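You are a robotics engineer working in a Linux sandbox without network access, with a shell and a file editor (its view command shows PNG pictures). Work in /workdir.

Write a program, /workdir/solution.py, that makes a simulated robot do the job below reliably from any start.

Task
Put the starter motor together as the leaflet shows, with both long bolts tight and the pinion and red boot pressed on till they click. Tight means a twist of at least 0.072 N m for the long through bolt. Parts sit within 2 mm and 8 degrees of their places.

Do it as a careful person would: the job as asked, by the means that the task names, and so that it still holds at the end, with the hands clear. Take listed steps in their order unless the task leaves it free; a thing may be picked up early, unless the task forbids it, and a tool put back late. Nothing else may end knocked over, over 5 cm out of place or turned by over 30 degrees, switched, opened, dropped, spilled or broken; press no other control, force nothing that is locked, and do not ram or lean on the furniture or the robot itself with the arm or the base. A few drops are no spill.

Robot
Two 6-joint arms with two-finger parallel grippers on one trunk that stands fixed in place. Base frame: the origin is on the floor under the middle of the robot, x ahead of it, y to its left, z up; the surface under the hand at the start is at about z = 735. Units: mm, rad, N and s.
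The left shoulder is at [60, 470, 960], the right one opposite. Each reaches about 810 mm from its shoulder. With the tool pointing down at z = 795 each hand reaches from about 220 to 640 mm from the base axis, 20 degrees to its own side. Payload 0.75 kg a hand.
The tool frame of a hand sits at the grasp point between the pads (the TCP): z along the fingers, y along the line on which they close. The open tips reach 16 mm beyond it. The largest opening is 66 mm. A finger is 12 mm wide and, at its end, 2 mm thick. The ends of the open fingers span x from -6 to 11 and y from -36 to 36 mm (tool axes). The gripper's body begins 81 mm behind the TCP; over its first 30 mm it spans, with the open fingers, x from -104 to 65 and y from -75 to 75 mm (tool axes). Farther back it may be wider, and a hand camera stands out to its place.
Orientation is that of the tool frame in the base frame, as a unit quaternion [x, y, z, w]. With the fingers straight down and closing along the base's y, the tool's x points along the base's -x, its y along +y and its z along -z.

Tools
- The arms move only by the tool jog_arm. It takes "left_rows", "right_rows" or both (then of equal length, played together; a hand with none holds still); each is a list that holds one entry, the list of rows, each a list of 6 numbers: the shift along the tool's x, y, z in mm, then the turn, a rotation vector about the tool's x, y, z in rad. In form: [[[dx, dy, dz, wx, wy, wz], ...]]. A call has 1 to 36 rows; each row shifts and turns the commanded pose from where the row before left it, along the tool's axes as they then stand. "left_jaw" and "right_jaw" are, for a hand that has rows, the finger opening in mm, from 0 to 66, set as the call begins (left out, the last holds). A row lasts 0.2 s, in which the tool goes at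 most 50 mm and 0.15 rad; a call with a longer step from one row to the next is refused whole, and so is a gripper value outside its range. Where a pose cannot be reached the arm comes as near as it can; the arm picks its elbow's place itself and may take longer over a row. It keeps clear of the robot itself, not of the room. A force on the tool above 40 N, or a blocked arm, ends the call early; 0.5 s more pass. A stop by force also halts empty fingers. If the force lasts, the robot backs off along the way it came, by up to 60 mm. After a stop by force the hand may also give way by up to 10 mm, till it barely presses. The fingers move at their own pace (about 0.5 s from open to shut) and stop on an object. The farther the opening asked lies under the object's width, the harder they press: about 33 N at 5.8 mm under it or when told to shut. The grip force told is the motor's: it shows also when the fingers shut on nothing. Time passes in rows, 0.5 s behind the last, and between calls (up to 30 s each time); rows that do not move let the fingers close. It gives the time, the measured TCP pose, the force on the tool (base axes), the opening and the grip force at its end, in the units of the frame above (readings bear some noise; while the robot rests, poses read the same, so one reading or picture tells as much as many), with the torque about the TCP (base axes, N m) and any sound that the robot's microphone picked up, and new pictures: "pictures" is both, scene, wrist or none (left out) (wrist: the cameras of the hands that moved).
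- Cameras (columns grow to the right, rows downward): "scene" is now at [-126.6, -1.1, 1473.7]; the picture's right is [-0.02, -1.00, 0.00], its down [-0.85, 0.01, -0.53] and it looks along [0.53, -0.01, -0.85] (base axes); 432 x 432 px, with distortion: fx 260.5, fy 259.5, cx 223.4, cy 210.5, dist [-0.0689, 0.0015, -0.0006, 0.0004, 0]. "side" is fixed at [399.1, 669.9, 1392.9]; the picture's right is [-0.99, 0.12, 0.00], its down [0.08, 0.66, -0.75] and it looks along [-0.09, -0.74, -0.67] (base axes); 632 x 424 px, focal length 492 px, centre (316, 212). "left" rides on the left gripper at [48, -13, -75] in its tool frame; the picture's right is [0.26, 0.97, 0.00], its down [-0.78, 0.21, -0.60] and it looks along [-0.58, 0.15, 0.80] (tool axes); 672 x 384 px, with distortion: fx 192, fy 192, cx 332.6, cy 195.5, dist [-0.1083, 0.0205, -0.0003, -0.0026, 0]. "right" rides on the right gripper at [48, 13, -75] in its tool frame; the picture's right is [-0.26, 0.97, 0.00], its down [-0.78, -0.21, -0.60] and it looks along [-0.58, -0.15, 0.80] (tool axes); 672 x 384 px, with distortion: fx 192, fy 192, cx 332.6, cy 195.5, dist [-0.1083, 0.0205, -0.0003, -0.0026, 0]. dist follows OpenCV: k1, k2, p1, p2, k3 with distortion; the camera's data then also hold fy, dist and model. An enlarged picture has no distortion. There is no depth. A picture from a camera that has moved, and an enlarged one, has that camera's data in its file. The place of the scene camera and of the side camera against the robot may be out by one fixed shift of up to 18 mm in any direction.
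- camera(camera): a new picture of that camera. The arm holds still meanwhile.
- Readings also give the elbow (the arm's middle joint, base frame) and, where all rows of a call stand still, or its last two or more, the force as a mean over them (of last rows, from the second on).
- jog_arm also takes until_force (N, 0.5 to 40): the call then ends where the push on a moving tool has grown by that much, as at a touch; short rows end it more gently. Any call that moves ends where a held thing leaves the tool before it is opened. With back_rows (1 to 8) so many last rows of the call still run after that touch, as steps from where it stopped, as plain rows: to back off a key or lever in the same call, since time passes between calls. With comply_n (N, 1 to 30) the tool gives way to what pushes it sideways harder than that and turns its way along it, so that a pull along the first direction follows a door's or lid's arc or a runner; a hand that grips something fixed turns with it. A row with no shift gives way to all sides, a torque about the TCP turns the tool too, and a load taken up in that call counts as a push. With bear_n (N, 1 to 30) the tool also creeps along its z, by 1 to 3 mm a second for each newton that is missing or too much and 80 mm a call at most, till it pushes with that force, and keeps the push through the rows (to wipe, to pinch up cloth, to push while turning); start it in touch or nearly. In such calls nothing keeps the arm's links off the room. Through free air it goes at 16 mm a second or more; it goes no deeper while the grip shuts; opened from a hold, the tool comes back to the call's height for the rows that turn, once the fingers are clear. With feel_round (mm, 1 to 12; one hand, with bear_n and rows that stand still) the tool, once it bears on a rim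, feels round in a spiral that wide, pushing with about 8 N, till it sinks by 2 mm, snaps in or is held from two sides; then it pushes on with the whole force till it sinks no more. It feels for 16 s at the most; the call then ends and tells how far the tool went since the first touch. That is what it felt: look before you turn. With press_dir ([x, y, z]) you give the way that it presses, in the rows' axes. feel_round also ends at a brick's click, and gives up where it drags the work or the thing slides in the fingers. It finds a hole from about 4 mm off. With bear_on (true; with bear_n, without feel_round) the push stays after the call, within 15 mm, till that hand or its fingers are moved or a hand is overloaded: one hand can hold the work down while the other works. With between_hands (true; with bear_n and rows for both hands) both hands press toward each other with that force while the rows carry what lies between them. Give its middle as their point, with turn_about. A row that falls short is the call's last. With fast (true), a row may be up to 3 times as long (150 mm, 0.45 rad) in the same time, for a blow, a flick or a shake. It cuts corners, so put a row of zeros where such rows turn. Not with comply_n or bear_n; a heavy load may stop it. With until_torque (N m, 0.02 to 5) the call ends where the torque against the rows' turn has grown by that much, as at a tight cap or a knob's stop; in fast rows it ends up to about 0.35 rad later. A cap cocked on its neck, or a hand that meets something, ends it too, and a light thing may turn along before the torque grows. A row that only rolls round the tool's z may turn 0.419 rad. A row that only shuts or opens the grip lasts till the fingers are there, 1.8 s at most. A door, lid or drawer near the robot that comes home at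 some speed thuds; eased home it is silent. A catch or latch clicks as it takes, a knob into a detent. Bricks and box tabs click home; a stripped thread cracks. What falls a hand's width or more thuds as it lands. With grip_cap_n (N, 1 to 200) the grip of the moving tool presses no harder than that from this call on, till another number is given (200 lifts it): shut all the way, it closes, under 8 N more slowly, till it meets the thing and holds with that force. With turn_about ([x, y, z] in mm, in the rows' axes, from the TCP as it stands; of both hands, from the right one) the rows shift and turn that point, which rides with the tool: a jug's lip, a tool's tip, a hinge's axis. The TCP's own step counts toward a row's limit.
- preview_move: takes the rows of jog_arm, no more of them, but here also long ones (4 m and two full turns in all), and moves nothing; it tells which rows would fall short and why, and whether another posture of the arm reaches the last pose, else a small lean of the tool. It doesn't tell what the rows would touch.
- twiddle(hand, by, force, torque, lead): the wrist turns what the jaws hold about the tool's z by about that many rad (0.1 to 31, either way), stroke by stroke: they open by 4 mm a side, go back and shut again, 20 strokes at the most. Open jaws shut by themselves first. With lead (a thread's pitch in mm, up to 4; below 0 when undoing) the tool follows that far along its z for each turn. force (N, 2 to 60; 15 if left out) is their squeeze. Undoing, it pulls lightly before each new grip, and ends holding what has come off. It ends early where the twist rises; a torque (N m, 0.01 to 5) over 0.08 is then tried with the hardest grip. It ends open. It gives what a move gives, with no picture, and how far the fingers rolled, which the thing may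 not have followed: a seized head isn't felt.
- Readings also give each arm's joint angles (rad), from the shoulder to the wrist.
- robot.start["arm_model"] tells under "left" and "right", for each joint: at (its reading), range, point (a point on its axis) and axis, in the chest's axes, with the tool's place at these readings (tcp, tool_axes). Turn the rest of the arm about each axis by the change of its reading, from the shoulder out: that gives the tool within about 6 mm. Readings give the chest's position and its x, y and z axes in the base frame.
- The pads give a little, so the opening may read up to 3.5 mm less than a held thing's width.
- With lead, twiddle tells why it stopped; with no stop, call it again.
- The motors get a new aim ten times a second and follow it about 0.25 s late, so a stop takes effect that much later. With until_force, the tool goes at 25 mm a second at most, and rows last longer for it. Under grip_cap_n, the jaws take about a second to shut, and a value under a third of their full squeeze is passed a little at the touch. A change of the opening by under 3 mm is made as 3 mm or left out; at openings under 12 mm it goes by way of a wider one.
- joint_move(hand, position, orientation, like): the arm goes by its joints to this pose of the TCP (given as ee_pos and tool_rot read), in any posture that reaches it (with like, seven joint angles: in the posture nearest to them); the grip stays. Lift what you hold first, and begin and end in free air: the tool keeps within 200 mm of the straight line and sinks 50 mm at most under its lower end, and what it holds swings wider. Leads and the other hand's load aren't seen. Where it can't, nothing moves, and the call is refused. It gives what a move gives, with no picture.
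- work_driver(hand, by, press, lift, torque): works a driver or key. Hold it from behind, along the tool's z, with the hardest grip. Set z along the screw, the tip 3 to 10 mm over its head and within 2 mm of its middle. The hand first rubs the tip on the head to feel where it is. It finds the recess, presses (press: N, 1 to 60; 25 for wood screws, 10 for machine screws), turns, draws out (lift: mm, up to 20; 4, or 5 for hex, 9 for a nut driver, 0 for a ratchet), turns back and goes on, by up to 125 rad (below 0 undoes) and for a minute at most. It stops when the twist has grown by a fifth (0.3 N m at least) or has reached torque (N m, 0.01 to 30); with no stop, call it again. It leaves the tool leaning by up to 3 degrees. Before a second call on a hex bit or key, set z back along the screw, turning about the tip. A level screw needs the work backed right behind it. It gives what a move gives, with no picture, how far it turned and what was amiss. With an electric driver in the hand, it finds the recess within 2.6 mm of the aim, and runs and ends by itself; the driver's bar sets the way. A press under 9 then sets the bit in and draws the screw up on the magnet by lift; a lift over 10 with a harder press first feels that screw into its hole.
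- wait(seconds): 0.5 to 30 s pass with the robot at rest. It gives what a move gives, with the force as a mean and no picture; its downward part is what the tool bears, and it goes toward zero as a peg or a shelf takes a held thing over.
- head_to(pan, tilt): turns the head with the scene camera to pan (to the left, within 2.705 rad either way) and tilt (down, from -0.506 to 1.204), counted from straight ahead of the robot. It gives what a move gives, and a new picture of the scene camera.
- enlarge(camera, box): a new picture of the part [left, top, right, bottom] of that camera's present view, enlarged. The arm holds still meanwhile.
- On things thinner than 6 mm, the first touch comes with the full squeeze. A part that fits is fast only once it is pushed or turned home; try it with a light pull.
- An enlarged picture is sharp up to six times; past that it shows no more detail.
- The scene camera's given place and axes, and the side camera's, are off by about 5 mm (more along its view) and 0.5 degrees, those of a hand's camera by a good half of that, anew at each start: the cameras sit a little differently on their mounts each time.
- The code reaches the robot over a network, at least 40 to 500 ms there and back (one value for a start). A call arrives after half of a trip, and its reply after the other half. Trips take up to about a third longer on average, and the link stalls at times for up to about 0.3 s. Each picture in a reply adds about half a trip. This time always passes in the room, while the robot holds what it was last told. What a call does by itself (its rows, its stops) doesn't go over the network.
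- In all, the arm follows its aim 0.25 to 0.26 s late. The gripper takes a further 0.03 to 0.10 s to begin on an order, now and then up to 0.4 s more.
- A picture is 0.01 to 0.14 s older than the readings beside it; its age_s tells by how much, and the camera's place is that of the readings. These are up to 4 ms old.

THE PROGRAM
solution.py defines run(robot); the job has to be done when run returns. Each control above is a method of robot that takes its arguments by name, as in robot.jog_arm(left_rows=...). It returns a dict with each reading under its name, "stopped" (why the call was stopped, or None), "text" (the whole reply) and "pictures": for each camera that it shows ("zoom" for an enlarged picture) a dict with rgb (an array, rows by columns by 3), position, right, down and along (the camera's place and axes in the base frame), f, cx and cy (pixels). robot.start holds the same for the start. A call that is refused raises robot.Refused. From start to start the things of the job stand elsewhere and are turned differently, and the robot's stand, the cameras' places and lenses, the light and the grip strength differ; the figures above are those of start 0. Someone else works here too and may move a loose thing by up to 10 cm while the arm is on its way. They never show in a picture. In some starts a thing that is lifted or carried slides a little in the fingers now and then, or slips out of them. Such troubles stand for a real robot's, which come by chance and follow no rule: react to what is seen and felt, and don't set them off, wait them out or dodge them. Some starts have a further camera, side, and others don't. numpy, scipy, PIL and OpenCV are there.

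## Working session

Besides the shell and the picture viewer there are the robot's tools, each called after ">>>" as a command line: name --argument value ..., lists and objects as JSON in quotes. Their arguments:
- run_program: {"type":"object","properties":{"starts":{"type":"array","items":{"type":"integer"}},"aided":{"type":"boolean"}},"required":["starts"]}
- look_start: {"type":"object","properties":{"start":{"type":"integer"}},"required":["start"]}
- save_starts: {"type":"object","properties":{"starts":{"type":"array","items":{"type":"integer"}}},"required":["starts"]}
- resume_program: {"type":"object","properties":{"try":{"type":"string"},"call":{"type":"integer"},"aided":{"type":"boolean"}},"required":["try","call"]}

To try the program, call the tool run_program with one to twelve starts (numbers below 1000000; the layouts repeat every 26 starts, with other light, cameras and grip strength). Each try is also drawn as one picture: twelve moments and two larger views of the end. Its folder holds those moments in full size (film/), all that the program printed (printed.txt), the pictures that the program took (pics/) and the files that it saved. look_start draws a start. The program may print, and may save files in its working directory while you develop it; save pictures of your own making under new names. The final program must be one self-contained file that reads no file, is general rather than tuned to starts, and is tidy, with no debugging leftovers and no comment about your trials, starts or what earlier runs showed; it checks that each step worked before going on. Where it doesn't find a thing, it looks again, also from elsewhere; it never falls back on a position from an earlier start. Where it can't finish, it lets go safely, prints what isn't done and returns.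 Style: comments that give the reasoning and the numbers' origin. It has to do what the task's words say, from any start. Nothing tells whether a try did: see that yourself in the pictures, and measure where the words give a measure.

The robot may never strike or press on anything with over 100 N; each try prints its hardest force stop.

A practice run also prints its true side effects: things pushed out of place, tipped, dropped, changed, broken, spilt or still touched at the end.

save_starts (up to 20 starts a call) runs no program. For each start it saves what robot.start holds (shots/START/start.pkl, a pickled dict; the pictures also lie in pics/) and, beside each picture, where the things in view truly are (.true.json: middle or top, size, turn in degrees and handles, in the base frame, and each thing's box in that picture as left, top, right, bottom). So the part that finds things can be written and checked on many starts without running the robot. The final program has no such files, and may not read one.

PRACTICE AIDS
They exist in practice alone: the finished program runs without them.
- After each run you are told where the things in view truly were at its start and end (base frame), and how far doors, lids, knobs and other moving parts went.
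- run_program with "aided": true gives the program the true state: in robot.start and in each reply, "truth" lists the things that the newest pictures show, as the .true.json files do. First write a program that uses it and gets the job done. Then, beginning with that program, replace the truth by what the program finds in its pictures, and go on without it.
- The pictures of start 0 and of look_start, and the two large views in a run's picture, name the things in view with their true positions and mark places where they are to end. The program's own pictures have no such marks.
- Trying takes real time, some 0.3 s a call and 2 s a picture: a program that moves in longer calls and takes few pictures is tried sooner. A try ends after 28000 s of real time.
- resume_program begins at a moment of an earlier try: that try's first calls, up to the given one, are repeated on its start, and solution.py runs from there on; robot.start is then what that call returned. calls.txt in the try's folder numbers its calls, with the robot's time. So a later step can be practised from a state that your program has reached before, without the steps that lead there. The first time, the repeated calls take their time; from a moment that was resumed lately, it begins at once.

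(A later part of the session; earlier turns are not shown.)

```bash
cd /workdir; cat src/m_fit.py src/n_job.py
```

```text
# ---------------------------------------------------------------------------
# Putting a part into the motor
# ---------------------------------------------------------------------------

# A soft arm that presses down also slides away from its shoulder. So a part comes down a little short
# of its hole and slides in. For each try: by how much short, and how far to the side (mm).
TRIES = [(1.1, 0), (1.1, 0), (0.3, 0), (1.9, 0), (1.1, 0.6), (1.1, -0.6), (0, 0), (1.1, 0), (2.5, 0), (0.7, 0)]
AWKWARD = 24  # a plan that costs more than this is weighed against a detour
ROUND_THE_RING = (((0, 0, 0.8), 57.2, None),)


class Fitter(Handler):
    def guide(self, step):
        return next(p for p in self.fitted if p.kind is step.guide)

    def course(self, step, height):
        """The pose of a step's part at this height over its seat."""
        guide, seat = self.guide(step), np.array(step.seat, float)
        # The guide's mouth may lie off its ideal place; the armature gives way as the part goes down.
        mouth = (*seat[:2], ARMATURE.height if step.guide is ARMATURE else 0)
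        off = apply(guide.in_motor, mouth) - mouth
        share = min(max(height, 0) / step.mouth, 1) if step.guide is ARMATURE else 1
        turn = heading(guide.in_motor) if step.guide is HOLDER else 0
        return self.bracket.T @ pose(seat + off * [share, share, 0] + Z * height) @ spin(turn)

    def aim(self, T):
        """The tool pose that puts the held part at T, or at what counts as T, with the least turn."""
        return self.hold.tool_for(nearest_alike(self.hold.part.kind, T, self.hold.uncanted))

    def height(self, step):
        return apply(inv(self.bracket.T), self.hold.uncanted[:3, 3])[2] - step.seat[2]

    def fetch(self, step, part):
        """Take the part in a grasp that will do for its seat; if need be, it is first laid down another way."""
        for _ in range(5):
            self.locate(part)
            targets = look_alikes(step.kind, self.course(step, step.release))
            wish = targets, step.clear + 9, step.most_lean, step.cant
            plan = plan_move(self.room, self.arms, part, part.T, *wish)
            detour = (not plan or plan.cost > AWKWARD) and plan_detour(self.room, self.arms, part, *wish)
            if plan and not (detour and detour.cost + EXTRA_MOVE < plan.cost):
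                note("plan", step.kind, cost=plan.cost, arm=plan.arm.side, lean=plan.grasp.lean)
                return self.pick(part, plan, step.squeeze)
            if not detour:
                break
            note("detour", step.kind, cost=detour.cost, arm=detour.arm.side, lean=detour.grasp.lean)
            self.pick(part, detour, step.squeeze)
            self.put_down(detour.target)
        raise Trouble(f"there is no way to take hold of the {step.kind.name}")

    def look_again(self, step, height):
        """See both the held part and the place at this height that it has to pass."""
        self.check_hold()
        self.sight_motor(self.hold.arm, self.course(step, height)[:3, 3], self.guide(step))

    def insert(self, step):
        hold, arm = self.hold, self.hold.arm
        self.use(arm)
        hold.cant, above = hold.grasp.cant(step.cant), self.course(step, step.clear + 15)
        self.room.travel(arm, arm.within_reach(hold.tool_for(nearest_alike(step.kind, above, hold.target))), CARRY_MARGIN)
        self.look_again(step, step.mouth)
        T = self.aim(self.course(step, step.release))
        if not np.isfinite(arm.strain(T)) or leeway(self.room, T, arm.width, self.room.cloud()) < -2:
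            raise Trouble(f"the {step.kind.name} sits badly in the fingers")
        arm.go(self.aim(self.course(step, step.clear + 4)))
        if step.cant:
            return self.hover(step)
        outward, level = unit((hold.T[:3, 3] - arm.shoulder) * [1, 1, 0]), step.mouth
        for short, aside in TRIES:
            shift = pose(aside * np.cross(Z, outward) - short * outward)
            arm.go(self.aim(shift @ self.course(step, level + 4.5)))
            self.look_again(step, level)
            arm.settle(self.aim(shift @ self.course(step, level + 3)), hold.in_tool[:3, 3], across=0.5, along=1.3, tries=5)
            note("settled", step.kind, off=gap(shift @ self.course(step, level + 3), hold.T)[:3])
            level = self.lower(step, shift @ self.course(step, level))
            if level < step.inside:
                return
        raise Trouble(f"the {step.kind.name} does not go in")

    def lower(self, step, first):
        """Go down by way of the pose `first`, in short moves that keep the push under 8 N,
        until the part goes no farther. Returns the height reached."""
        arm = self.hold.arm
        way = arm.line(self.aim(first))
        while True:
            height = self.height(step)
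            arm.follow(way + arm.line(self.aim(self.course(step, max(height - 6.5, -3))), *way[-1:]), free=False)
            way = []
            note("lower", step.kind, h=self.height(step), off=gap(self.course(step, self.height(step)), self.hold.T)[:2], F=arm.force)
            if self.height(step) > height - 0.8 or self.height(step) < 1:
                return self.height(step)

    def hover(self, step):
        """A finger inside the ring cannot pass the spigot: the ring is let go just above it."""
        hold, arm = self.hold, self.hold.arm
        for height in (step.mouth + 30, step.mouth + 7):
            arm.go(self.aim(self.course(step, height)))
            self.look_again(step, step.mouth)
        spigot = apply(self.bracket.T, BRACKET.cloud)
        for height in np.arange(step.mouth + 0.5, step.mouth + 7, 0.5):
            T = self.aim(self.course(step, height))
            if self.room.clearance(T, fingers(arm.width), spigot) > 1.5:
                break
        arm.settle(T, apply(hold.in_tool, hold.grasp.point), across=0.4, along=0.7, tries=10)
        note("settled", step.kind, off=gap(self.course(step, height), hold.uncanted)[:3], h=height)

    def centre_ring(self, step, ring):
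        """A ring that hangs on the spigot lies off centre: the fingers close round it to just its width."""
        seat, cloud = self.course(step, 0), self.room.cloud([ring])
        off = unit((ring.centre - seat[:3, 3]) * [1, 1, 0])
        choices = [(arm.strain(seat @ g.T) + 25 * ((seat @ g.T)[:3, 1] @ np.cross(Z, off)) ** 2 + g.lean / 5, arm, g)
                   for g in grasps(RING, ROUND_THE_RING) if g.lean <= 36 for arm in self.arms]
        for cost, arm, grasp in sorted(choices, key=lambda choice: choice[0]):
            if np.isfinite(cost) and leeway(self.room, up(1) @ seat @ grasp.T, 65, cloud) >= 0:
                self.use(arm)
                self.room.travel(arm, up(100) @ seat @ grasp.T, jaw=65)
                for height in (20, 5):
                    self.sight_motor(arm, ring.centre)
                    arm.go(up(height) @ self.course(step, 0) @ grasp.T)
                arm.settle(self.course(step, 0) @ grasp.T, Z * TIP, across=0.6, along=0.5, tries=8)
                note("centre", RING, off=gap(self.course(step, 0) @ grasp.T, arm.tool), lean=grasp.lean, cost=cost)
                for opening in (grasp.width, 65):
                    arm.set_jaw(opening)
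                return self.room.lift_clear(arm)
        raise Trouble("there is no way to get at the seal ring")

    def press_home(self, step):
        """Push straight down, harder and harder, until the part clicks. The joints' commands are set
        off by what the push will bend them, so that the hand pushes nowhere but down."""
        arm = self.hold.arm
        try:
            for push in (6, 12, 18, 24, 30, 35):
                arm.load = -push
                arm.go(self.aim(self.course(step, -1)), free=False)
                note("press", step.kind, push=push, h=self.height(step), F=arm.force, off=gap(self.course(step, 0), self.hold.T), text=arm.reply['text'].split('\n')[-1:])
                if "click" in arm.reply["text"]:
                    return
        finally:
            arm.load = 0.0
        raise Trouble(f"the {step.kind.name} does not click")

    def inspect(self, step, part):
        """Whether a part has gone home; a second look, from elsewhere, has the last word.
        If it has not, it keeps the pose in which it is seen, or None."""
        kind, left = step.kind, part.T
        for yaw in (0, 60):
            part.T = nearest_alike(kind, self.course(step, 0), left)
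            top = apply(part.T, Z * kind.height)
            near = [arm for arm in self.arms if not yaw and np.linalg.norm(arm.tool[:3, 3] - top) < 70]
            arm = near[0] if near else self.look_at(top, 45, yaw)
            self.sight_motor(arm, part.centre)
            part.T = seated = nearest_alike(kind, self.course(step, 0), left)
            view, others = arm.look(self.frame(part, seated, 9)), self.surroundings(part)
            # If its guide holds it sideways, its place in the picture tells its height.
            home = fit_edges(kind.solids, seated, [view], [0.4, 0.4, 2, 0.015, 0.015, 0.05], others, 8)
            cocked = [nudge(seated, 0.14 * np.r_[Z * kind.radius, rot(Z * a * DEG) @ X]) for a in range(0, 360, 60)]
            guesses = [left] + cocked + [up(h) @ seated for h in (0, step.inside, step.mouth)]
            free = match(kind.solids, guesses, view, 5, [2, 2, 2, 0.06, 0.06, 0.06], others, 4, 5.5)
            off, free_off = gap(seated, home.T), gap(seated, free.T)
            note("inspect", kind, view, home, off=off, free=free_off, free_share=free.share)
            elsewhere = np.abs(free_off[:3]).max() > 2 or np.linalg.norm(free_off[3:]) > 5 * DEG
            if home.share > SEEN - 0.03 and off[2] < 1.8 and not (elsewhere and free.share > home.share + 0.08):
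                found = inv(self.bracket.T) @ home.T
                part.T, part.in_motor = home.T, pose([*found[:2, 3], step.seat[2]]) @ spin(heading(found))
                return True
        part.T = free.T if free.share > SEEN else None
        return False


# ---------------------------------------------------------------------------
# Turning the bolts with the fingers
# ---------------------------------------------------------------------------

EAR_TOP = 75.0  # the height of the cover's ears, on which the bolts' heads come down
BOLT_SEAT = EAR_TOP - 69.8  # the height of a bolt's foot then
# Where the fingers take a head, against the tool: 1.4 mm over the ear, and off the wrist's
# axis by 1.2 mm, because the fingertips end 1.5 mm behind that axis.
NIP = pose((-1.2, 0, -TIP - 1.4))
HEAD_ROOM = 16  # the opening with which they pass round a head, clear of the cover's boss
LEAD = 0.8 / (2 * math.pi)  # of an M5 thread, mm per rad
STROKE = 5.6  # rad; the wrist rolls by 3.05 either way
TIGHT = 0.085  # N m: the 0.072 asked for, and twice the noise in a mean of ten readings


class Bolter(Fitter):
    def ear(self, bolt):
        return self.bracket.T @ pose((*bolt.in_motor[:2, 3], EAR_TOP))

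    def sight_ear(self, bolt, views, level=None):
        """Where a bolt's ear is, from the motor's top alone; with that, how far the bolt has gone down.
        One view tells the ear's height poorly, so it is then given as `level`."""
        top, ear = [p for p in self.fitted if p.kind in (COVER, BOLT)], self.ear(bolt)
        solids = [Placed(solid, inv(ear) @ p.T) for p in top for solid in p.kind.solids]
        ear[2, 3] = level or ear[2, 3]
        fit = fit_edges(solids, ear, views, [2, 2, 0.1 if level else 2, 0.01, 0.01, 0.02], self.room.bodies(top, ear[:3, 3]), 8)
        self.place_motor(fit.T @ inv(self.ear(bolt)) @ self.bracket.T)
        head = fit_edges(BOLT.solids, bolt.T, views, [0.1, 0.1, 1, 0.002, 0.002, 0.001], self.surroundings(bolt), 5.5)
        sunk = (bolt.T[2, 3] - head.T[2, 3]) * (head.share > SEEN)
        note("ear", BOLT, views[-1], head, z=bolt.in_motor[2, 3], sunk=sunk, top=fit.share, change=gap(ear, fit.T))
        bolt.in_motor[2, 3] -= sunk * (0.4 if level else 1)
        return fit.T[:3, 3]

    def reach_over(self, bolt):
        """Bring the arm that stands upright most easily over a bolt, and wind its wrist back.
        Returns the arm, the tool's axes, and the ear's height as seen from three sides."""
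        place = self.ear(bolt)[:3, 3]
        spots = [(arm, tilt, hand_axes(math.atan2(*(place - arm.shoulder)[1::-1]), tilt * DEG))
                 for arm in self.arms for tilt in range(0, 10, 2)]
        arm, _, axes = min(spots, key=lambda s: min(s[0].strain(pose(place, s[2]) @ NIP), 1e3) + 10 * s[1])
        self.use(arm)
        self.room.travel(arm, arm.within_reach(up(35) @ pose(place, axes) @ NIP), jaw=HEAD_ROOM)
        self.sight_motor(arm, place)
        arm.go(arm.within_reach(up(14) @ pose(self.ear(bolt)[:3, 3], axes) @ NIP))
        views = []
        for angle in (1.4, -0.7, -STROKE / 2):
            arm.roll(angle - arm.rolled)
            views.append(arm.look(ball(self.ear(bolt)[:3, 3], 36)))
        return arm, axes @ rot(Z * -STROKE / 2), self.sight_ear(bolt, views)[2]

    def take_head(self, arm, bolt, axes, level):
        for _ in range(4):
            view = self.sight_motor(arm, self.ear(bolt)[:3, 3])
            T = pose(self.sight_ear(bolt, [view], level), axes) @ NIP
            arm.settle(T, Z * TIP, across=0.8, along=0.5, tries=14)
            arm.set_jaw(0, rows=1, grip_cap_n=200)
            note("nip", BOLT, miss=apply(inv(T), apply(arm.tool, Z * TIP)) - Z * TIP, width=arm.width)
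            if 7 < arm.width < 9.5:
                return
            arm.set_jaw(HEAD_ROOM, rows=1)
            arm.go(up(3) @ T)
        raise Trouble("the fingers miss the bolt's head")

    def roll_bolt(self, arm, bolt, angle):
        angle = min(angle, STROKE / 2 - arm.rolled)
        arm.roll(angle)
        bolt.in_motor[2, 3] = max(bolt.in_motor[2, 3] - angle * LEAD, BOLT_SEAT)

    def snug(self, arm, bolt):
        """Turn the held bolt in short steps till it is tight, which is returned, or the wrist is wound up.
        The motor would turn along at 0.07 N m, so the hand bears down on it, and harder if it still does."""
        twists, yaw = [], np.inf
        try:
            while arm.rolled < STROKE / 2 - 0.1:
                if abs(heading(self.bracket.T) - yaw) > 4 * DEG:
                    if arm.load < -24:
                        raise Trouble("the motor turns with the bolt")
                    arm.load, yaw = min(arm.load - 5, -11), heading(self.bracket.T)
                    arm.go(up(-1) @ arm.tool, free=False)
                    twists += [] if not twists else [twists.pop() + 0j]
                biting = len(twists) < 3 or np.mean(twists[-3:]).real > 0.4 * TIGHT
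                self.roll_bolt(arm, bolt, 0.12 if biting else 0.25)
                twists.append(arm.twist)
                if len(twists) >= 10 and np.mean(twists[-10:]).real > TIGHT:
                    return True
                if biting and len(twists) % 2 == 0:
                    self.sight_motor(arm, self.ear(bolt)[:3, 3])
            return False
        finally:
            note("snug", BOLT, z=bolt.in_motor[2, 3], load=arm.load, twists=' '.join('%d%s'%(round(t.real*100),'!'*isinstance(t,complex)) for t in twists))
            arm.load = 0.0
            arm.follow([arm.q], free=False)

    def turn_bolt(self, bolt, till_tight):
        """Run a bolt down to 1 mm over its seat, and go on till it is tight if so asked."""
        arm, axes, level = self.reach_over(bolt)
        for _ in range(14):
            self.take_head(arm, bolt, axes, level)
            free = (bolt.in_motor[2, 3] - BOLT_SEAT - 0.9) / LEAD
            if free > 0.5:
                self.roll_bolt(arm, bolt, free)
            done = arm.rolled < STROKE / 2 - 0.1 and (not till_tight or self.snug(arm, bolt))
            arm.set_jaw(HEAD_ROOM, rows=1)
            if done:
                return self.room.lift_clear(arm)
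            arm.roll(-STROKE / 2 - arm.rolled)
        raise Trouble("a bolt does not get tight")


# ---------------------------------------------------------------------------
# The whole job
# ---------------------------------------------------------------------------

EASY_STRETCH = 570  # mm from shoulder to wrist; beyond it an upright hand comes to rest 2 mm off in height


class Job(Bolter):
    def stretch(self, T):
        """How far an arm has to stretch to turn the farther bolt of a motor at T."""
        wrists = apply(T, [(0, y, EAR_TOP + HAND_LENGTH - TIP) for y in (-EAR, EAR)])
        return max(min(np.linalg.norm(wrist - arm.shoulder) for arm in self.arms) for wrist in wrists)

    def set_bracket(self):
        """A bracket that stands too far off for that is set up to 40 mm nearer."""
        bracket = self.bracket
        if bracket.in_motor is not None and self.stretch(bracket.T) < EASY_STRETCH:
            return
        bracket.in_motor = None
        self.locate(bracket)
        if self.home is None:
            self.home, cloud = upright(bracket.T), self.room.cloud([bracket])[:, :2]
            spots = [pose(rot(Z * a * DEG) @ X * d) @ self.home for a in range(120, 241, 15) for d in (10, 20, 30, 40)]
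            # Hands work within some 85 mm of the motor's axis.
            spot = min(spots, key=lambda T: self.stretch(T) + max(85 - np.linalg.norm(cloud - T[:2, 3], axis=1).min(), 0))
            plan = plan_move(self.room, self.arms, bracket, bracket.T, [spot])
            if plan:
                note("plan", BRACKET, cost=plan.cost, arm=plan.arm.side, lean=plan.grasp.lean)
                self.pick(bracket, plan, 200)
                self.put_down(spot)
                self.locate(bracket)
        bracket.T, bracket.in_motor = upright(bracket.T), np.eye(4)

    def on_motor(self, T):
        return T is not None and np.linalg.norm((T - self.bracket.T)[:2, 3]) < 52

    def fit_part(self, step, part):
        for _ in range(4):
            if not self.hold and self.on_motor(part.T):
                if self.inspect(step, part):
                    return
                if part.kind is RING and part.T is not None:
                    self.centre_ring(step, part)
                    continue
            if not self.hold:
                self.fetch(step, part)
            self.insert(step)
            if step.kind in (PINION, BOOT):
                self.press_home(step)
            self.let_go()
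        raise Trouble(f"the {step.kind.name} does not sit in its place")

    def recover(self, trouble, put_back):
        """After a mishap: take the hands up out of the parts, and see what is still held."""
        hold = self.hold
        if hold:
            hold.arm.set_jaw(0)
            if not hold.grasp.holds(hold.arm.width):
                hold.part.T = hold.T if hold.part is not self.bracket and self.on_motor(hold.T) else None
                hold.arm.hold = None
        for arm in self.arms:
            if arm.tool[2, 3] < BOARD_Z + 150:
                if not arm.hold:
                    arm.set_jaw(min(arm.width + 8, 66), grip_cap_n=200)
                self.room.lift_clear(arm)
        if isinstance(trouble, Lost):
            self.find_motor()
        if self.hold and (put_back or hold.part is self.bracket):
            T = hold.source
            if hold.part is not self.bracket and self.on_motor(T):
                T = pose(free_spots(self.room, hold.part, T[:3, 3])[0]) @ spin(heading(T))
            try:
                self.put_down(T)
            except Trouble:
                self.let_go()

    def persist(self, action, *arguments):
        """Do it, and after a mishap do it again; at every second one, what is held is put back and taken anew."""
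        for attempt in range(6):
            try:
                return action(*arguments)
            except Trouble as trouble:
                print(f"Setback: {trouble}.")
                note("trouble", None, why=str(trouble))
                if attempt == 5:
                    raise
                self.recover(trouble, attempt % 2)

    def tighten(self):
        """The first bolt is only run down at first, so that the cover is drawn on evenly."""
        first, second = (p for p in self.fitted if p.kind is BOLT)
        # The bolts have lined the cover up.
        for part in (self.guide(STEPS[9]), first, second):
            x, y, z = part.in_motor[:3, 3]
            part.in_motor = pose((0, round(y / EAR) * EAR, z))
        for bolt, till_tight in ((first, False), (second, True), (first, True)):
            self.persist(self.turn_bolt, bolt, till_tight)

    def carry_out(self, step):
        if step.kind is PINION:
            self.tighten()
        loose = [p for p in self.room.parts if p.kind is step.kind and p.in_motor is None]
        self.persist(self.fit_part, step, min(loose, key=lambda p: np.inf if p.T is None else -p.centre[1]))
```

```bash
cd /workdir; cat dev/x1.py; cat dev/t8.py; cat dev/bo.py; cat dev/br.py; cat dev/rd.py; ls runs | tail -8; tail -30 runs/043*/printed.txt
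```

```text
def run(robot):
    robot=Recorder(robot); job=JOB[0]=Job(robot); K=np.array([43,231,330,25,145,10])*1e3
    for arm,y in ((job.arms[1],-400),(job.arms[0],470)):
      A=[];B=[]
      for x,yaw,tilt,roll in ((400,0,10,0),(360,0,0,28)):
        T=pose((x,y,800),hand_axes(yaw,tilt*DEG,roll*DEG)); job.room.park(arm); job.room.travel(arm,T,jaw=0)
        for _ in range(14):
            z=arm.tool[2,3]; arm.go(up(-7)@arm.tool,free=False)
            if z-arm.tool[2,3]<2: break
        for F in ((0,0,10),(0,0,20),(0,6,20),(0,-6,20),(6,0,20),(-6,0,20),(0,0,28),(0,8,24),(0,-8,24),(0,0,10)):
            q=arm.q; J=arm.forward(q,True)[1]; sag=arm.dead_band(q)[0]; p=arm.tool[:3,3]
            try: arm.play([q+sag-J[:3].T@np.array(F)/K]*3)
            except Trouble as t: print(t); arm.find_aim(); continue
            q=arm.q; J=arm.forward(q,True)[1]
            B.append(J.T@np.r_[arm.force,np.array(arm.reply[arm.side+'_wrist_torque'])*1000]/1000); A.append((arm.inverse(arm.aim,q)-q-arm.dead_band(q)[0])*1000)
            if y<0: print(F,arm.force,arm.tool[:3,3]-p)
        arm.go(up(50)@arm.tool)
      A,B=np.array(A),np.array(B)
      for j in range(6): print(j,np.polyfit(A[:,j],B[:,j],1)*[1000,1],np.corrcoef(A[:,j],B[:,j])[0,1].round(2),'range %.0f'%np.ptp(A[:,j]),end=' | ')
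      print()
    save(robot)
def run(robot):
    robot=Recorder(robot); job=JOB[0]=Job(robot)
    job.get_ready()
    parts=sorted(job.room.parts,key=lambda p:0 if p.T is None else p.centre[1])
    for part in parts:
        try:
            if part is not job.bracket: job.locate(part)
            top=np.r_[part.centre[:2],apply(part.T,part.kind.outline)[:,2].max()]
            arm,_=job.viewpoint(top,22,0)
            for yaw in (-70,0,70):
                spots=list(itertools.islice(job.room.viewpoints(arm,top,16,[yaw,yaw*.7,yaw*.4],[12,6,18,24,30,36,42],margin=12),1))
                if not spots: continue
                job.room.travel(arm,spots[0][1],jaw=66,margin=10)
                view=arm.look(job.frame(part,part.T,6))
                fit=match(part.kind.solids,[part.T],view,5,[3,3,3,.01,.01,.05],job.surroundings(view,part),start=5.5)
                note('view',part.kind,view,fit,idx=job.room.parts.index(part),arm=arm.side)
        except Exception as e: print(part.kind.name,traceback.format_exc()[-300:])
    save(robot); print('cpu %.0f'%time.process_time())
"""bo.py RUN START: the bolts"""
exec(open('/workdir/dev/rd.py').read().split("if __name__")[0])
d=pickle.load(open('/workdir/runs/%03d_start%s/log.pkl'%(int(sys.argv[1]),sys.argv[2]),'rb')); o=''; m=''; on=False
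for e in d['log']:
    if e['tag']!='note': continue
    w=e['what']; on=on or w=='ear'
    if w=='motor': m='(%.0f %.0f %.0f)'%(*e['T'][:2,3],heading(e['T'])/DEG)
    elif w=='ear': o+=' %s z%.1f%+.1f %s'%(m,e['z'],-e['sunk'],fmt(e['change'][:3]))
    elif w=='nip': print(e['n'],o,'nip%s w%.1f'%(fmt(e['miss']),e['width'])); o=''
    elif on and w in('snug','trouble','press','inspect','plan','detour'): print(line(e),m)
"""br.py RUN [starts]: one line per part"""
exec(open('/workdir/dev/rd.py').read().split("if __name__")[0])
D=loads(int(sys.argv[1])); want=[int(a) for a in sys.argv[2:]]
for s,d in D.items():
    if want and s not in want: continue
    print('== start',s); out=''; low=[]
    for e in d['log']:
        if e['tag']=='call' and e['text'] and e['name']!='joint_move' and (e['reply'].get('stopped') or e['name']=='twiddle' or 'sound' in e['reply']): out+=' <%d %s %s>'%(e['n'],e['reply'].get('stopped') or '',e['reply'].get('sound') or '')
        if e['tag']!='note': continue
        w=e['what']
        if w in('plan','detour'): print(out); out='%d %ds %s%s %s%d/%.0f'%(e['n'],e['t'],'*' if w=='detour' else '',e['kind'].split()[-1][:4],e['arm'][0],e['lean'],e['cost'])
        elif w in('locate','pregrasp') and e['share']<.45: out+=' %s%.2f'%(w[:3],e['share'])
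        elif w=='shut': out+=' w%.1f'%e['width']
        elif w=='hold' and (e['share']<.42 or np.abs(e['change'][:3]).max()>1.5 or np.abs(e['change'][3:]).max()>3*DEG): out+=' H%d%s%.2f'%(e['n'],fmt(e['change']),e['share'])
        elif w=='motor' and e['share']<.42: out+=' M%d:%.2f'%(e['n'],e['share'])
        elif w=='settled': out+=' |'
        elif w=='lower': out+=' %.1f'%e['h']
        elif w=='inspect': out+=' => %s %.2f'%(fmt(e['off']),e['share'])
        elif w not in('locate','pregrasp','grasp','hold','motor','refit','view'): out+=' {'+line(e)+'}'
    print(out)
"""rd.py RUN START [kinds|all] [pics]: print the notes of a try"""
exec(open('/workdir/dev/sc.py').read())
NAMES={k.name:k for k in KINDS.values()}
def view_of(e): return View(unpack(e['pic']),e['cam'])
def fmt(v):
    if isinstance(v,np.ndarray):
        if len(v)==6: return '[%s|%s]'%(' '.join('%.1f'%x for x in v[:3]),' '.join('%.1f'%x for x in v[3:]/DEG))
        return '[%s]'%' '.join('%.1f'%x for x in v)
    return '%.2f'%v if isinstance(v,float) else str(v)
SKIP={'state','tag','what','kind','n','t','pic','cam','tool','w','hand','world','board','held','T','solids','length'}
def line(e): return '%d %.0fs %s %s '%(e['n'],e['t'],e['what'],(e['kind'] or '').split()[-1][:5] if e['kind'] else '')+' '.join('%s'%fmt(v) if k in('change','off','miss','share','h') else '%s=%s'%(k,fmt(v)) for k,v in e.items() if k not in SKIP)
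def picture(e,k=1,crop=None):
    v=view_of(e); hand=(fingers(2*(abs(e['hand'][0,1])-1.65+1.77)),e['tool'])
    if 'T' not in e: im=draw(v,[],k)
    else:
        solids=[Placed(s,T) for n,T in e['solids'] for s in NAMES[n].solids] if 'solids' in e else NAMES[e['kind']].solids
        im=draw(v,[(solids,e['T'])],k,others=[hand],crop=crop)
    return label(im,'%d %s %.2f'%(e['n'],e['what'],e.get('share',0)))
if __name__=='__main__':
    d=loads(int(sys.argv[1]))[int(sys.argv[2])] if 0 else pickle.load(open(glob.glob('/workdir/runs/%03d_start%s/log.pkl'%(int(sys.argv[1]),sys.argv[2]))[0],'rb'))
    a,b=(map(int,sys.argv[3].split('-')) if len(sys.argv)>3 else (0,1e9)); whats=sys.argv[4].split(',') if len(sys.argv)>4 else []
    ims=[]; low=[]
    for e in d['log']:
        if not a<=e['n']<=b: continue
        if e['tag']=='note' and e['what']=='lower': low.append('%.1f(%.1f,%.1f)'%(e['h'],*e['off'])); continue
        if e['tag']=='call' and e['text'] or e['tag']=='note':
            if low: print('   lower',*low); low=[]
        if e['tag']=='call' and e['text'] and e['name']!='joint_move': print(e['n'],e['name'],e['args'],[l for l in e['text'].split('\n') if not l.startswith(('left_','right_','clock','chest','head'))])
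        if e['tag']=='note':
            print(line(e))
            if 'pic' in e and (e['what'] in whats or 'all' in whats): ims.append(picture(e))
    if low: print('   lower',*low)
    if ims: sheet(ims[-12:],2 if len(ims)<5 else 3,scale=1 if len(ims)<5 else .72)
036_start2
037_start2
038_start2
039_start2
040_start2
041_start2
042_start2
043_start2
(0, 0, 10) [-3.9 -0.2 15.5] [-0.18  0.1   0.18]
(0, 0, 20) [-0.3  1.2 17.5] [-0.11 -0.11 -0.01]
(0, 6, 20) [-1.3 18.5 17.6] [-0.   -0.8  -0.28]
(0, -6, 20) [  0.6 -20.7  22.4] [-0.    0.41  0.22]
(6, 0, 20) [ 6.7 -2.5 15.7] [-0.1  -0.11  0.1 ]
(-6, 0, 20) [-2.8  3.9 10.6] [-0.01 -0.   -0.1 ]
(0, 0, 28) [ 3.9  0.2 18.9] [ 0.   -0.11 -0.09]
(0, 8, 24) [-2.  22.9 22. ] [ 0.59 -2.18 -0.3 ]
(0, -8, 24) [  3.3 -25.6  25.8] [-0.02  0.41  0.31]
(0, 0, 10) [ 0.4 -0.5  8.5] [-0.1  -0.01 -0.  ]
(0, 0, 10) [-2.   1.6 12.9] [-0.2   0.01  0.13]
(0, 0, 20) [ 3.9  3.  15.7] [0.01 0.   0.08]
(0, 6, 20) [ 0.5 18.  16.4] [-0.91 -2.51 -0.18]
(0, -6, 20) [  0.6 -12.9  18.4] [0.01 0.3  0.17]
(6, 0, 20) [11.5  2.2 12.2] [-0.99 -0.21  0.1 ]
(-6, 0, 20) [-3.8  6.6 10.7] [ 0.09  0.01 -0.09]
(0, 0, 28) [ 4.   6.6 22.7] [ 0.   -0.1  -0.09]
(0, 8, 24) [ 1.6 24.8 22.2] [-0.91 -2.92  0.  ]
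(0, -8, 24) [  1.3 -22.   26.3] [-0.01  0.3   0.29]
(0, 0, 10) [ 0.2  1.6 10.1] [-0.18  0.02 -0.02]
0 [-145.5     0.23] -1.0 range 118 | 1 [-203.09   -0.03] -0.89 range 29 | 2 [-355.85    0.32] -0.94 range 21 | 3 [-62.39   0.02] -0.97 range 77 | 4 [-160.      0.01] -0.95 range 35 | 5 [-6.87  0.  ] -0.48 range 24 | 
the left arm stopped: stopped in row 3 (left hand): the force on the tool passed its limit at 44 N (the readings are from after the stop); the commanded pose is now the measured one
0 [-140.28   -0.09] -0.99 range 91 | 1 [-212.71    0.09] -0.88 range 29 | 2 [-329.03    0.5 ] -0.91 range 17 | 3 [-62.17  -0.03] -0.96 range 75 | 4 [-134.54    0.04] -0.96 range 42 | 5 [-8.39 -0.01] -0.7 range 41 | 
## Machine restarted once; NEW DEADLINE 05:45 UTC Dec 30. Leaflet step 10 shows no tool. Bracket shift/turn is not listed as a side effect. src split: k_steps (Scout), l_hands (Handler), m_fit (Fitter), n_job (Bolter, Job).
```

```bash
cd /workdir; python3 dev/rd.py 42 2 696-860 | cut -c1-230 | head -70
```

```text
696 1109s snug bolt z=5.20 load=-11 twists=2 5 2 3 8 10 9 12 9 10 4 7 10 6
702 1123s locate pinio 0.59
702 1123s plan pinio cost=5.04 arm=right lean=30
704 1128s pregrasp pinio 0.57
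706 1132s grasp pinio [-0.1 -0.3 0.3]
708 1134s shut pinio width=20.60
710 1136s hold pinio [-0.1 -0.0 0.5|-0.6 0.1 0.9] 0.56
712 1143s hold pinio [0.0 -0.0 -0.0|0.0 0.1 -0.0] 0.56
713 1143s motor brack [-1.6 1.0 0.5|-0.2 -0.2 -2.6] 0.54
713 1143s refit armat [-0.0 -0.0 -0.0|0.3 -0.3 -0.0] 0.55
716 1149s hold pinio [0.0 0.0 -0.1|-0.0 -0.1 -0.0] 0.57
717 1149s motor brack [-0.2 -0.3 0.1|-0.0 0.0 -0.1] 0.55
717 1149s refit armat [-0.0 -0.0 -0.0|0.1 -0.2 -0.0] 0.41
721 1157s settled pinio [-0.3 -0.3 0.0]
   lower 9.9(0.5,0.0) 5.3(0.5,-0.5) -0.0(0.6,-0.7)
725 1163s press pinio push=6 -0.06 F=[4.8 5.7 4.8] [-0.3 -1.6 -0.1|0.2 0.3 92.7] text=['head pan, tilt: [0.0, 0.899]']
726 1165s press pinio push=12 -0.28 F=[5.0 6.7 11.2] [-0.7 -2.1 -0.3|0.3 0.5 92.6] text=['head pan, tilt: [0.0, 0.899]']
727 1166s press pinio push=18 -0.69 F=[7.6 8.7 15.5] [-1.5 -3.6 -0.7|0.3 0.9 92.2] text=['head pan, tilt: [0.0, 0.899]']
728 1168s press pinio push=24 -2.48 F=[7.4 8.1 19.5] [-4.4 -7.1 -2.5|0.7 2.1 91.5] text=['head pan, tilt: [0.0, 0.899]']
729 1169s press pinio push=30 -7.07 F=[8.7 9.9 26.1] [-7.9 -10.6 -7.1|0.8 3.7 90.8] text=['head pan, tilt: [0.0, 0.899]']
730 jog_arm {} ["right joints allow a turn about the tool's z of: [2.793, -3.142]", 'stops so far: 1, the hardest at 42 N', 'stopped in row 3 (right hand): the force on the tool passed its limit at 42 N (the readings are from afte
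730 1170s trouble  why=the right arm stopped: stopped in row 3 (right hand): the force on the tool passed its limit at 42 N (the readings are from after the stop); the commanded pose is now the measured one
736 1176s hold pinio [-6.8 -0.1 -4.9|0.3 -4.4 -2.2] 0.58
737 1176s motor brack [-6.6 -6.7 2.9|0.3 0.1 4.2] 0.24
738 1176s motor brack [-8.0 -8.2 -0.1|0.2 -0.1 -0.3] 0.55
739 1176s motor brack [-0.1 0.0 -0.0|-0.0 0.0 0.0] 0.55
739 1176s refit armat [0.0 -0.0 0.0|-0.1 0.2 0.0] 0.51
742 1188s hold pinio [0.2 0.1 -0.3|-0.2 -0.0 -0.1] 0.56
743 1188s motor brack [0.0 -0.1 -0.0|-0.1 0.0 -0.1] 0.55
743 1188s refit armat [-0.0 -0.0 -0.0|0.1 -0.1 -0.0] 0.43
745 1193s settled pinio [0.1 0.2 0.5]
   lower 11.8(-0.2,0.1) 12.0(1.1,1.9)
749 1198s hold pinio [-0.0 -0.0 -0.0|0.0 0.0 -0.0] 0.56
750 1198s motor brack [0.0 -0.1 0.1|-0.0 0.0 -0.0] 0.55
750 1198s refit armat [0.0 -0.0 -0.0|-0.0 0.1 0.0] 0.38
755 1207s settled pinio [-1.2 0.3 -0.6]
   lower 7.8(1.0,0.0) 1.4(0.3,-0.8) 1.4(1.4,1.1)
759 1213s press pinio push=6 0.35 F=[4.5 5.9 7.8] [0.3 -0.5 0.3|0.1 -0.4 95.4] text=['stops so far: 1, the hardest at 42 N']
760 1214s press pinio push=12 0.19 F=[5.1 4.2 9.8] [-0.9 -1.9 0.2|0.2 0.1 95.4] text=['stops so far: 1, the hardest at 42 N']
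761 1216s press pinio push=18 0.34 F=[6.6 9.0 15.1] [-2.0 -3.2 0.3|0.1 0.6 95.3] text=['stops so far: 1, the hardest at 42 N']
762 1217s press pinio push=24 0.08 F=[7.3 10.2 20.5] [-3.3 -5.2 0.1|0.0 1.3 95.3] text=['stops so far: 1, the hardest at 42 N']
763 1219s press pinio push=30 -0.26 F=[9.7 13.5 26.9] [-4.5 -6.9 -0.3|0.2 1.7 94.9] text=['stops so far: 1, the hardest at 42 N']
764 jog_arm {} ["right joints allow a turn about the tool's z of: [2.967, -3.142]", 'stops so far: 2, the hardest at 42 N', 'stopped in row 3 (right hand): the force on the tool passed its limit at 41 N (the readings are from afte
764 1220s trouble  why=the right arm stopped: stopped in row 3 (right hand): the force on the tool passed its limit at 41 N (the readings are from after the stop); the commanded pose is now the measured one
769 1230s hold pinio [-2.2 -0.0 -0.3|0.4 -2.8 0.0] 0.55
779 1248s locate pinio 0.59
779 1248s plan pinio cost=4.11 arm=right lean=30
781 1253s pregrasp pinio 0.58
783 1257s grasp pinio [-0.3 -0.2 0.1]
785 1259s shut pinio width=20.60
787 1261s hold pinio [-0.1 -0.1 0.6|-0.1 0.2 0.2] 0.55
789 1268s hold pinio [0.0 -0.0 -0.0|0.0 0.0 -0.0] 0.55
790 1268s motor brack [-5.0 -5.2 -0.1|0.1 -0.1 1.0] 0.55
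790 1268s refit armat [0.0 0.0 0.0|-0.1 0.2 0.0] 0.56
793 1273s hold pinio [0.0 0.0 -0.1|-0.0 -0.0 -0.0] 0.57
794 1273s motor brack [-0.1 0.1 -0.1|-0.2 0.1 -0.1] 0.54
794 1273s refit armat [-0.0 -0.0 -0.0|0.1 -0.1 -0.0] 0.42
796 1278s settled pinio [-0.2 -0.3 -0.7]
   lower 8.0(1.2,-0.4) 2.9(0.6,-0.4) 0.2(0.9,0.2)
800 1284s press pinio push=6 0.13 F=[3.1 3.0 6.2] [0.1 -0.8 0.1|0.2 -0.0 89.4] text=['stops so far: 2, the hardest at 42 N']
801 1285s press pinio push=12 -0.22 F=[3.0 3.3 7.8] [-0.8 -3.0 -0.2|0.5 0.7 88.9] text=['stops so far: 2, the hardest at 42 N']
802 1287s press pinio push=18 -0.16 F=[8.3 10.3 14.3] [-1.6 -3.6 -0.2|0.8 1.0 88.2] text=['stops so far: 2, the hardest at 42 N']
803 1288s press pinio push=24 -2.19 F=[8.5 10.5 19.8] [-3.4 -5.9 -2.2|1.0 1.8 87.3] text=['stops so far: 2, the hardest at 42 N']
804 1290s press pinio push=30 -7.16 F=[8.7 11.8 25.4] [-6.2 -9.4 -7.2|1.3 3.2 86.1] text=['stops so far: 2, the hardest at 42 N']
805 jog_arm {} ["right joints allow a turn about the tool's z of: [2.793, -3.316]", 'stops so far: 3, the hardest at 42 N', 'stopped in row 3 (right hand): the force on the tool passed its limit at 41 N (the readings are from afte
805 1291s trouble  why=the right arm stopped: stopped in row 3 (right hand): the force on the tool passed its limit at 41 N (the readings are from after the stop); the commanded pose is now the measured one
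811 1297s hold pinio [-8.1 -0.0 -5.4|0.3 -4.0 -2.5] 0.58
812 1297s motor brack [-5.5 -6.7 -0.4|-0.1 0.1 0.3] 0.52
812 1297s refit armat [-0.0 -0.0 -0.0|0.3 -0.1 -0.0] 0.57
815 1303s hold pinio [0.1 0.1 -0.1|-0.1 -0.1 -0.0] 0.56
```

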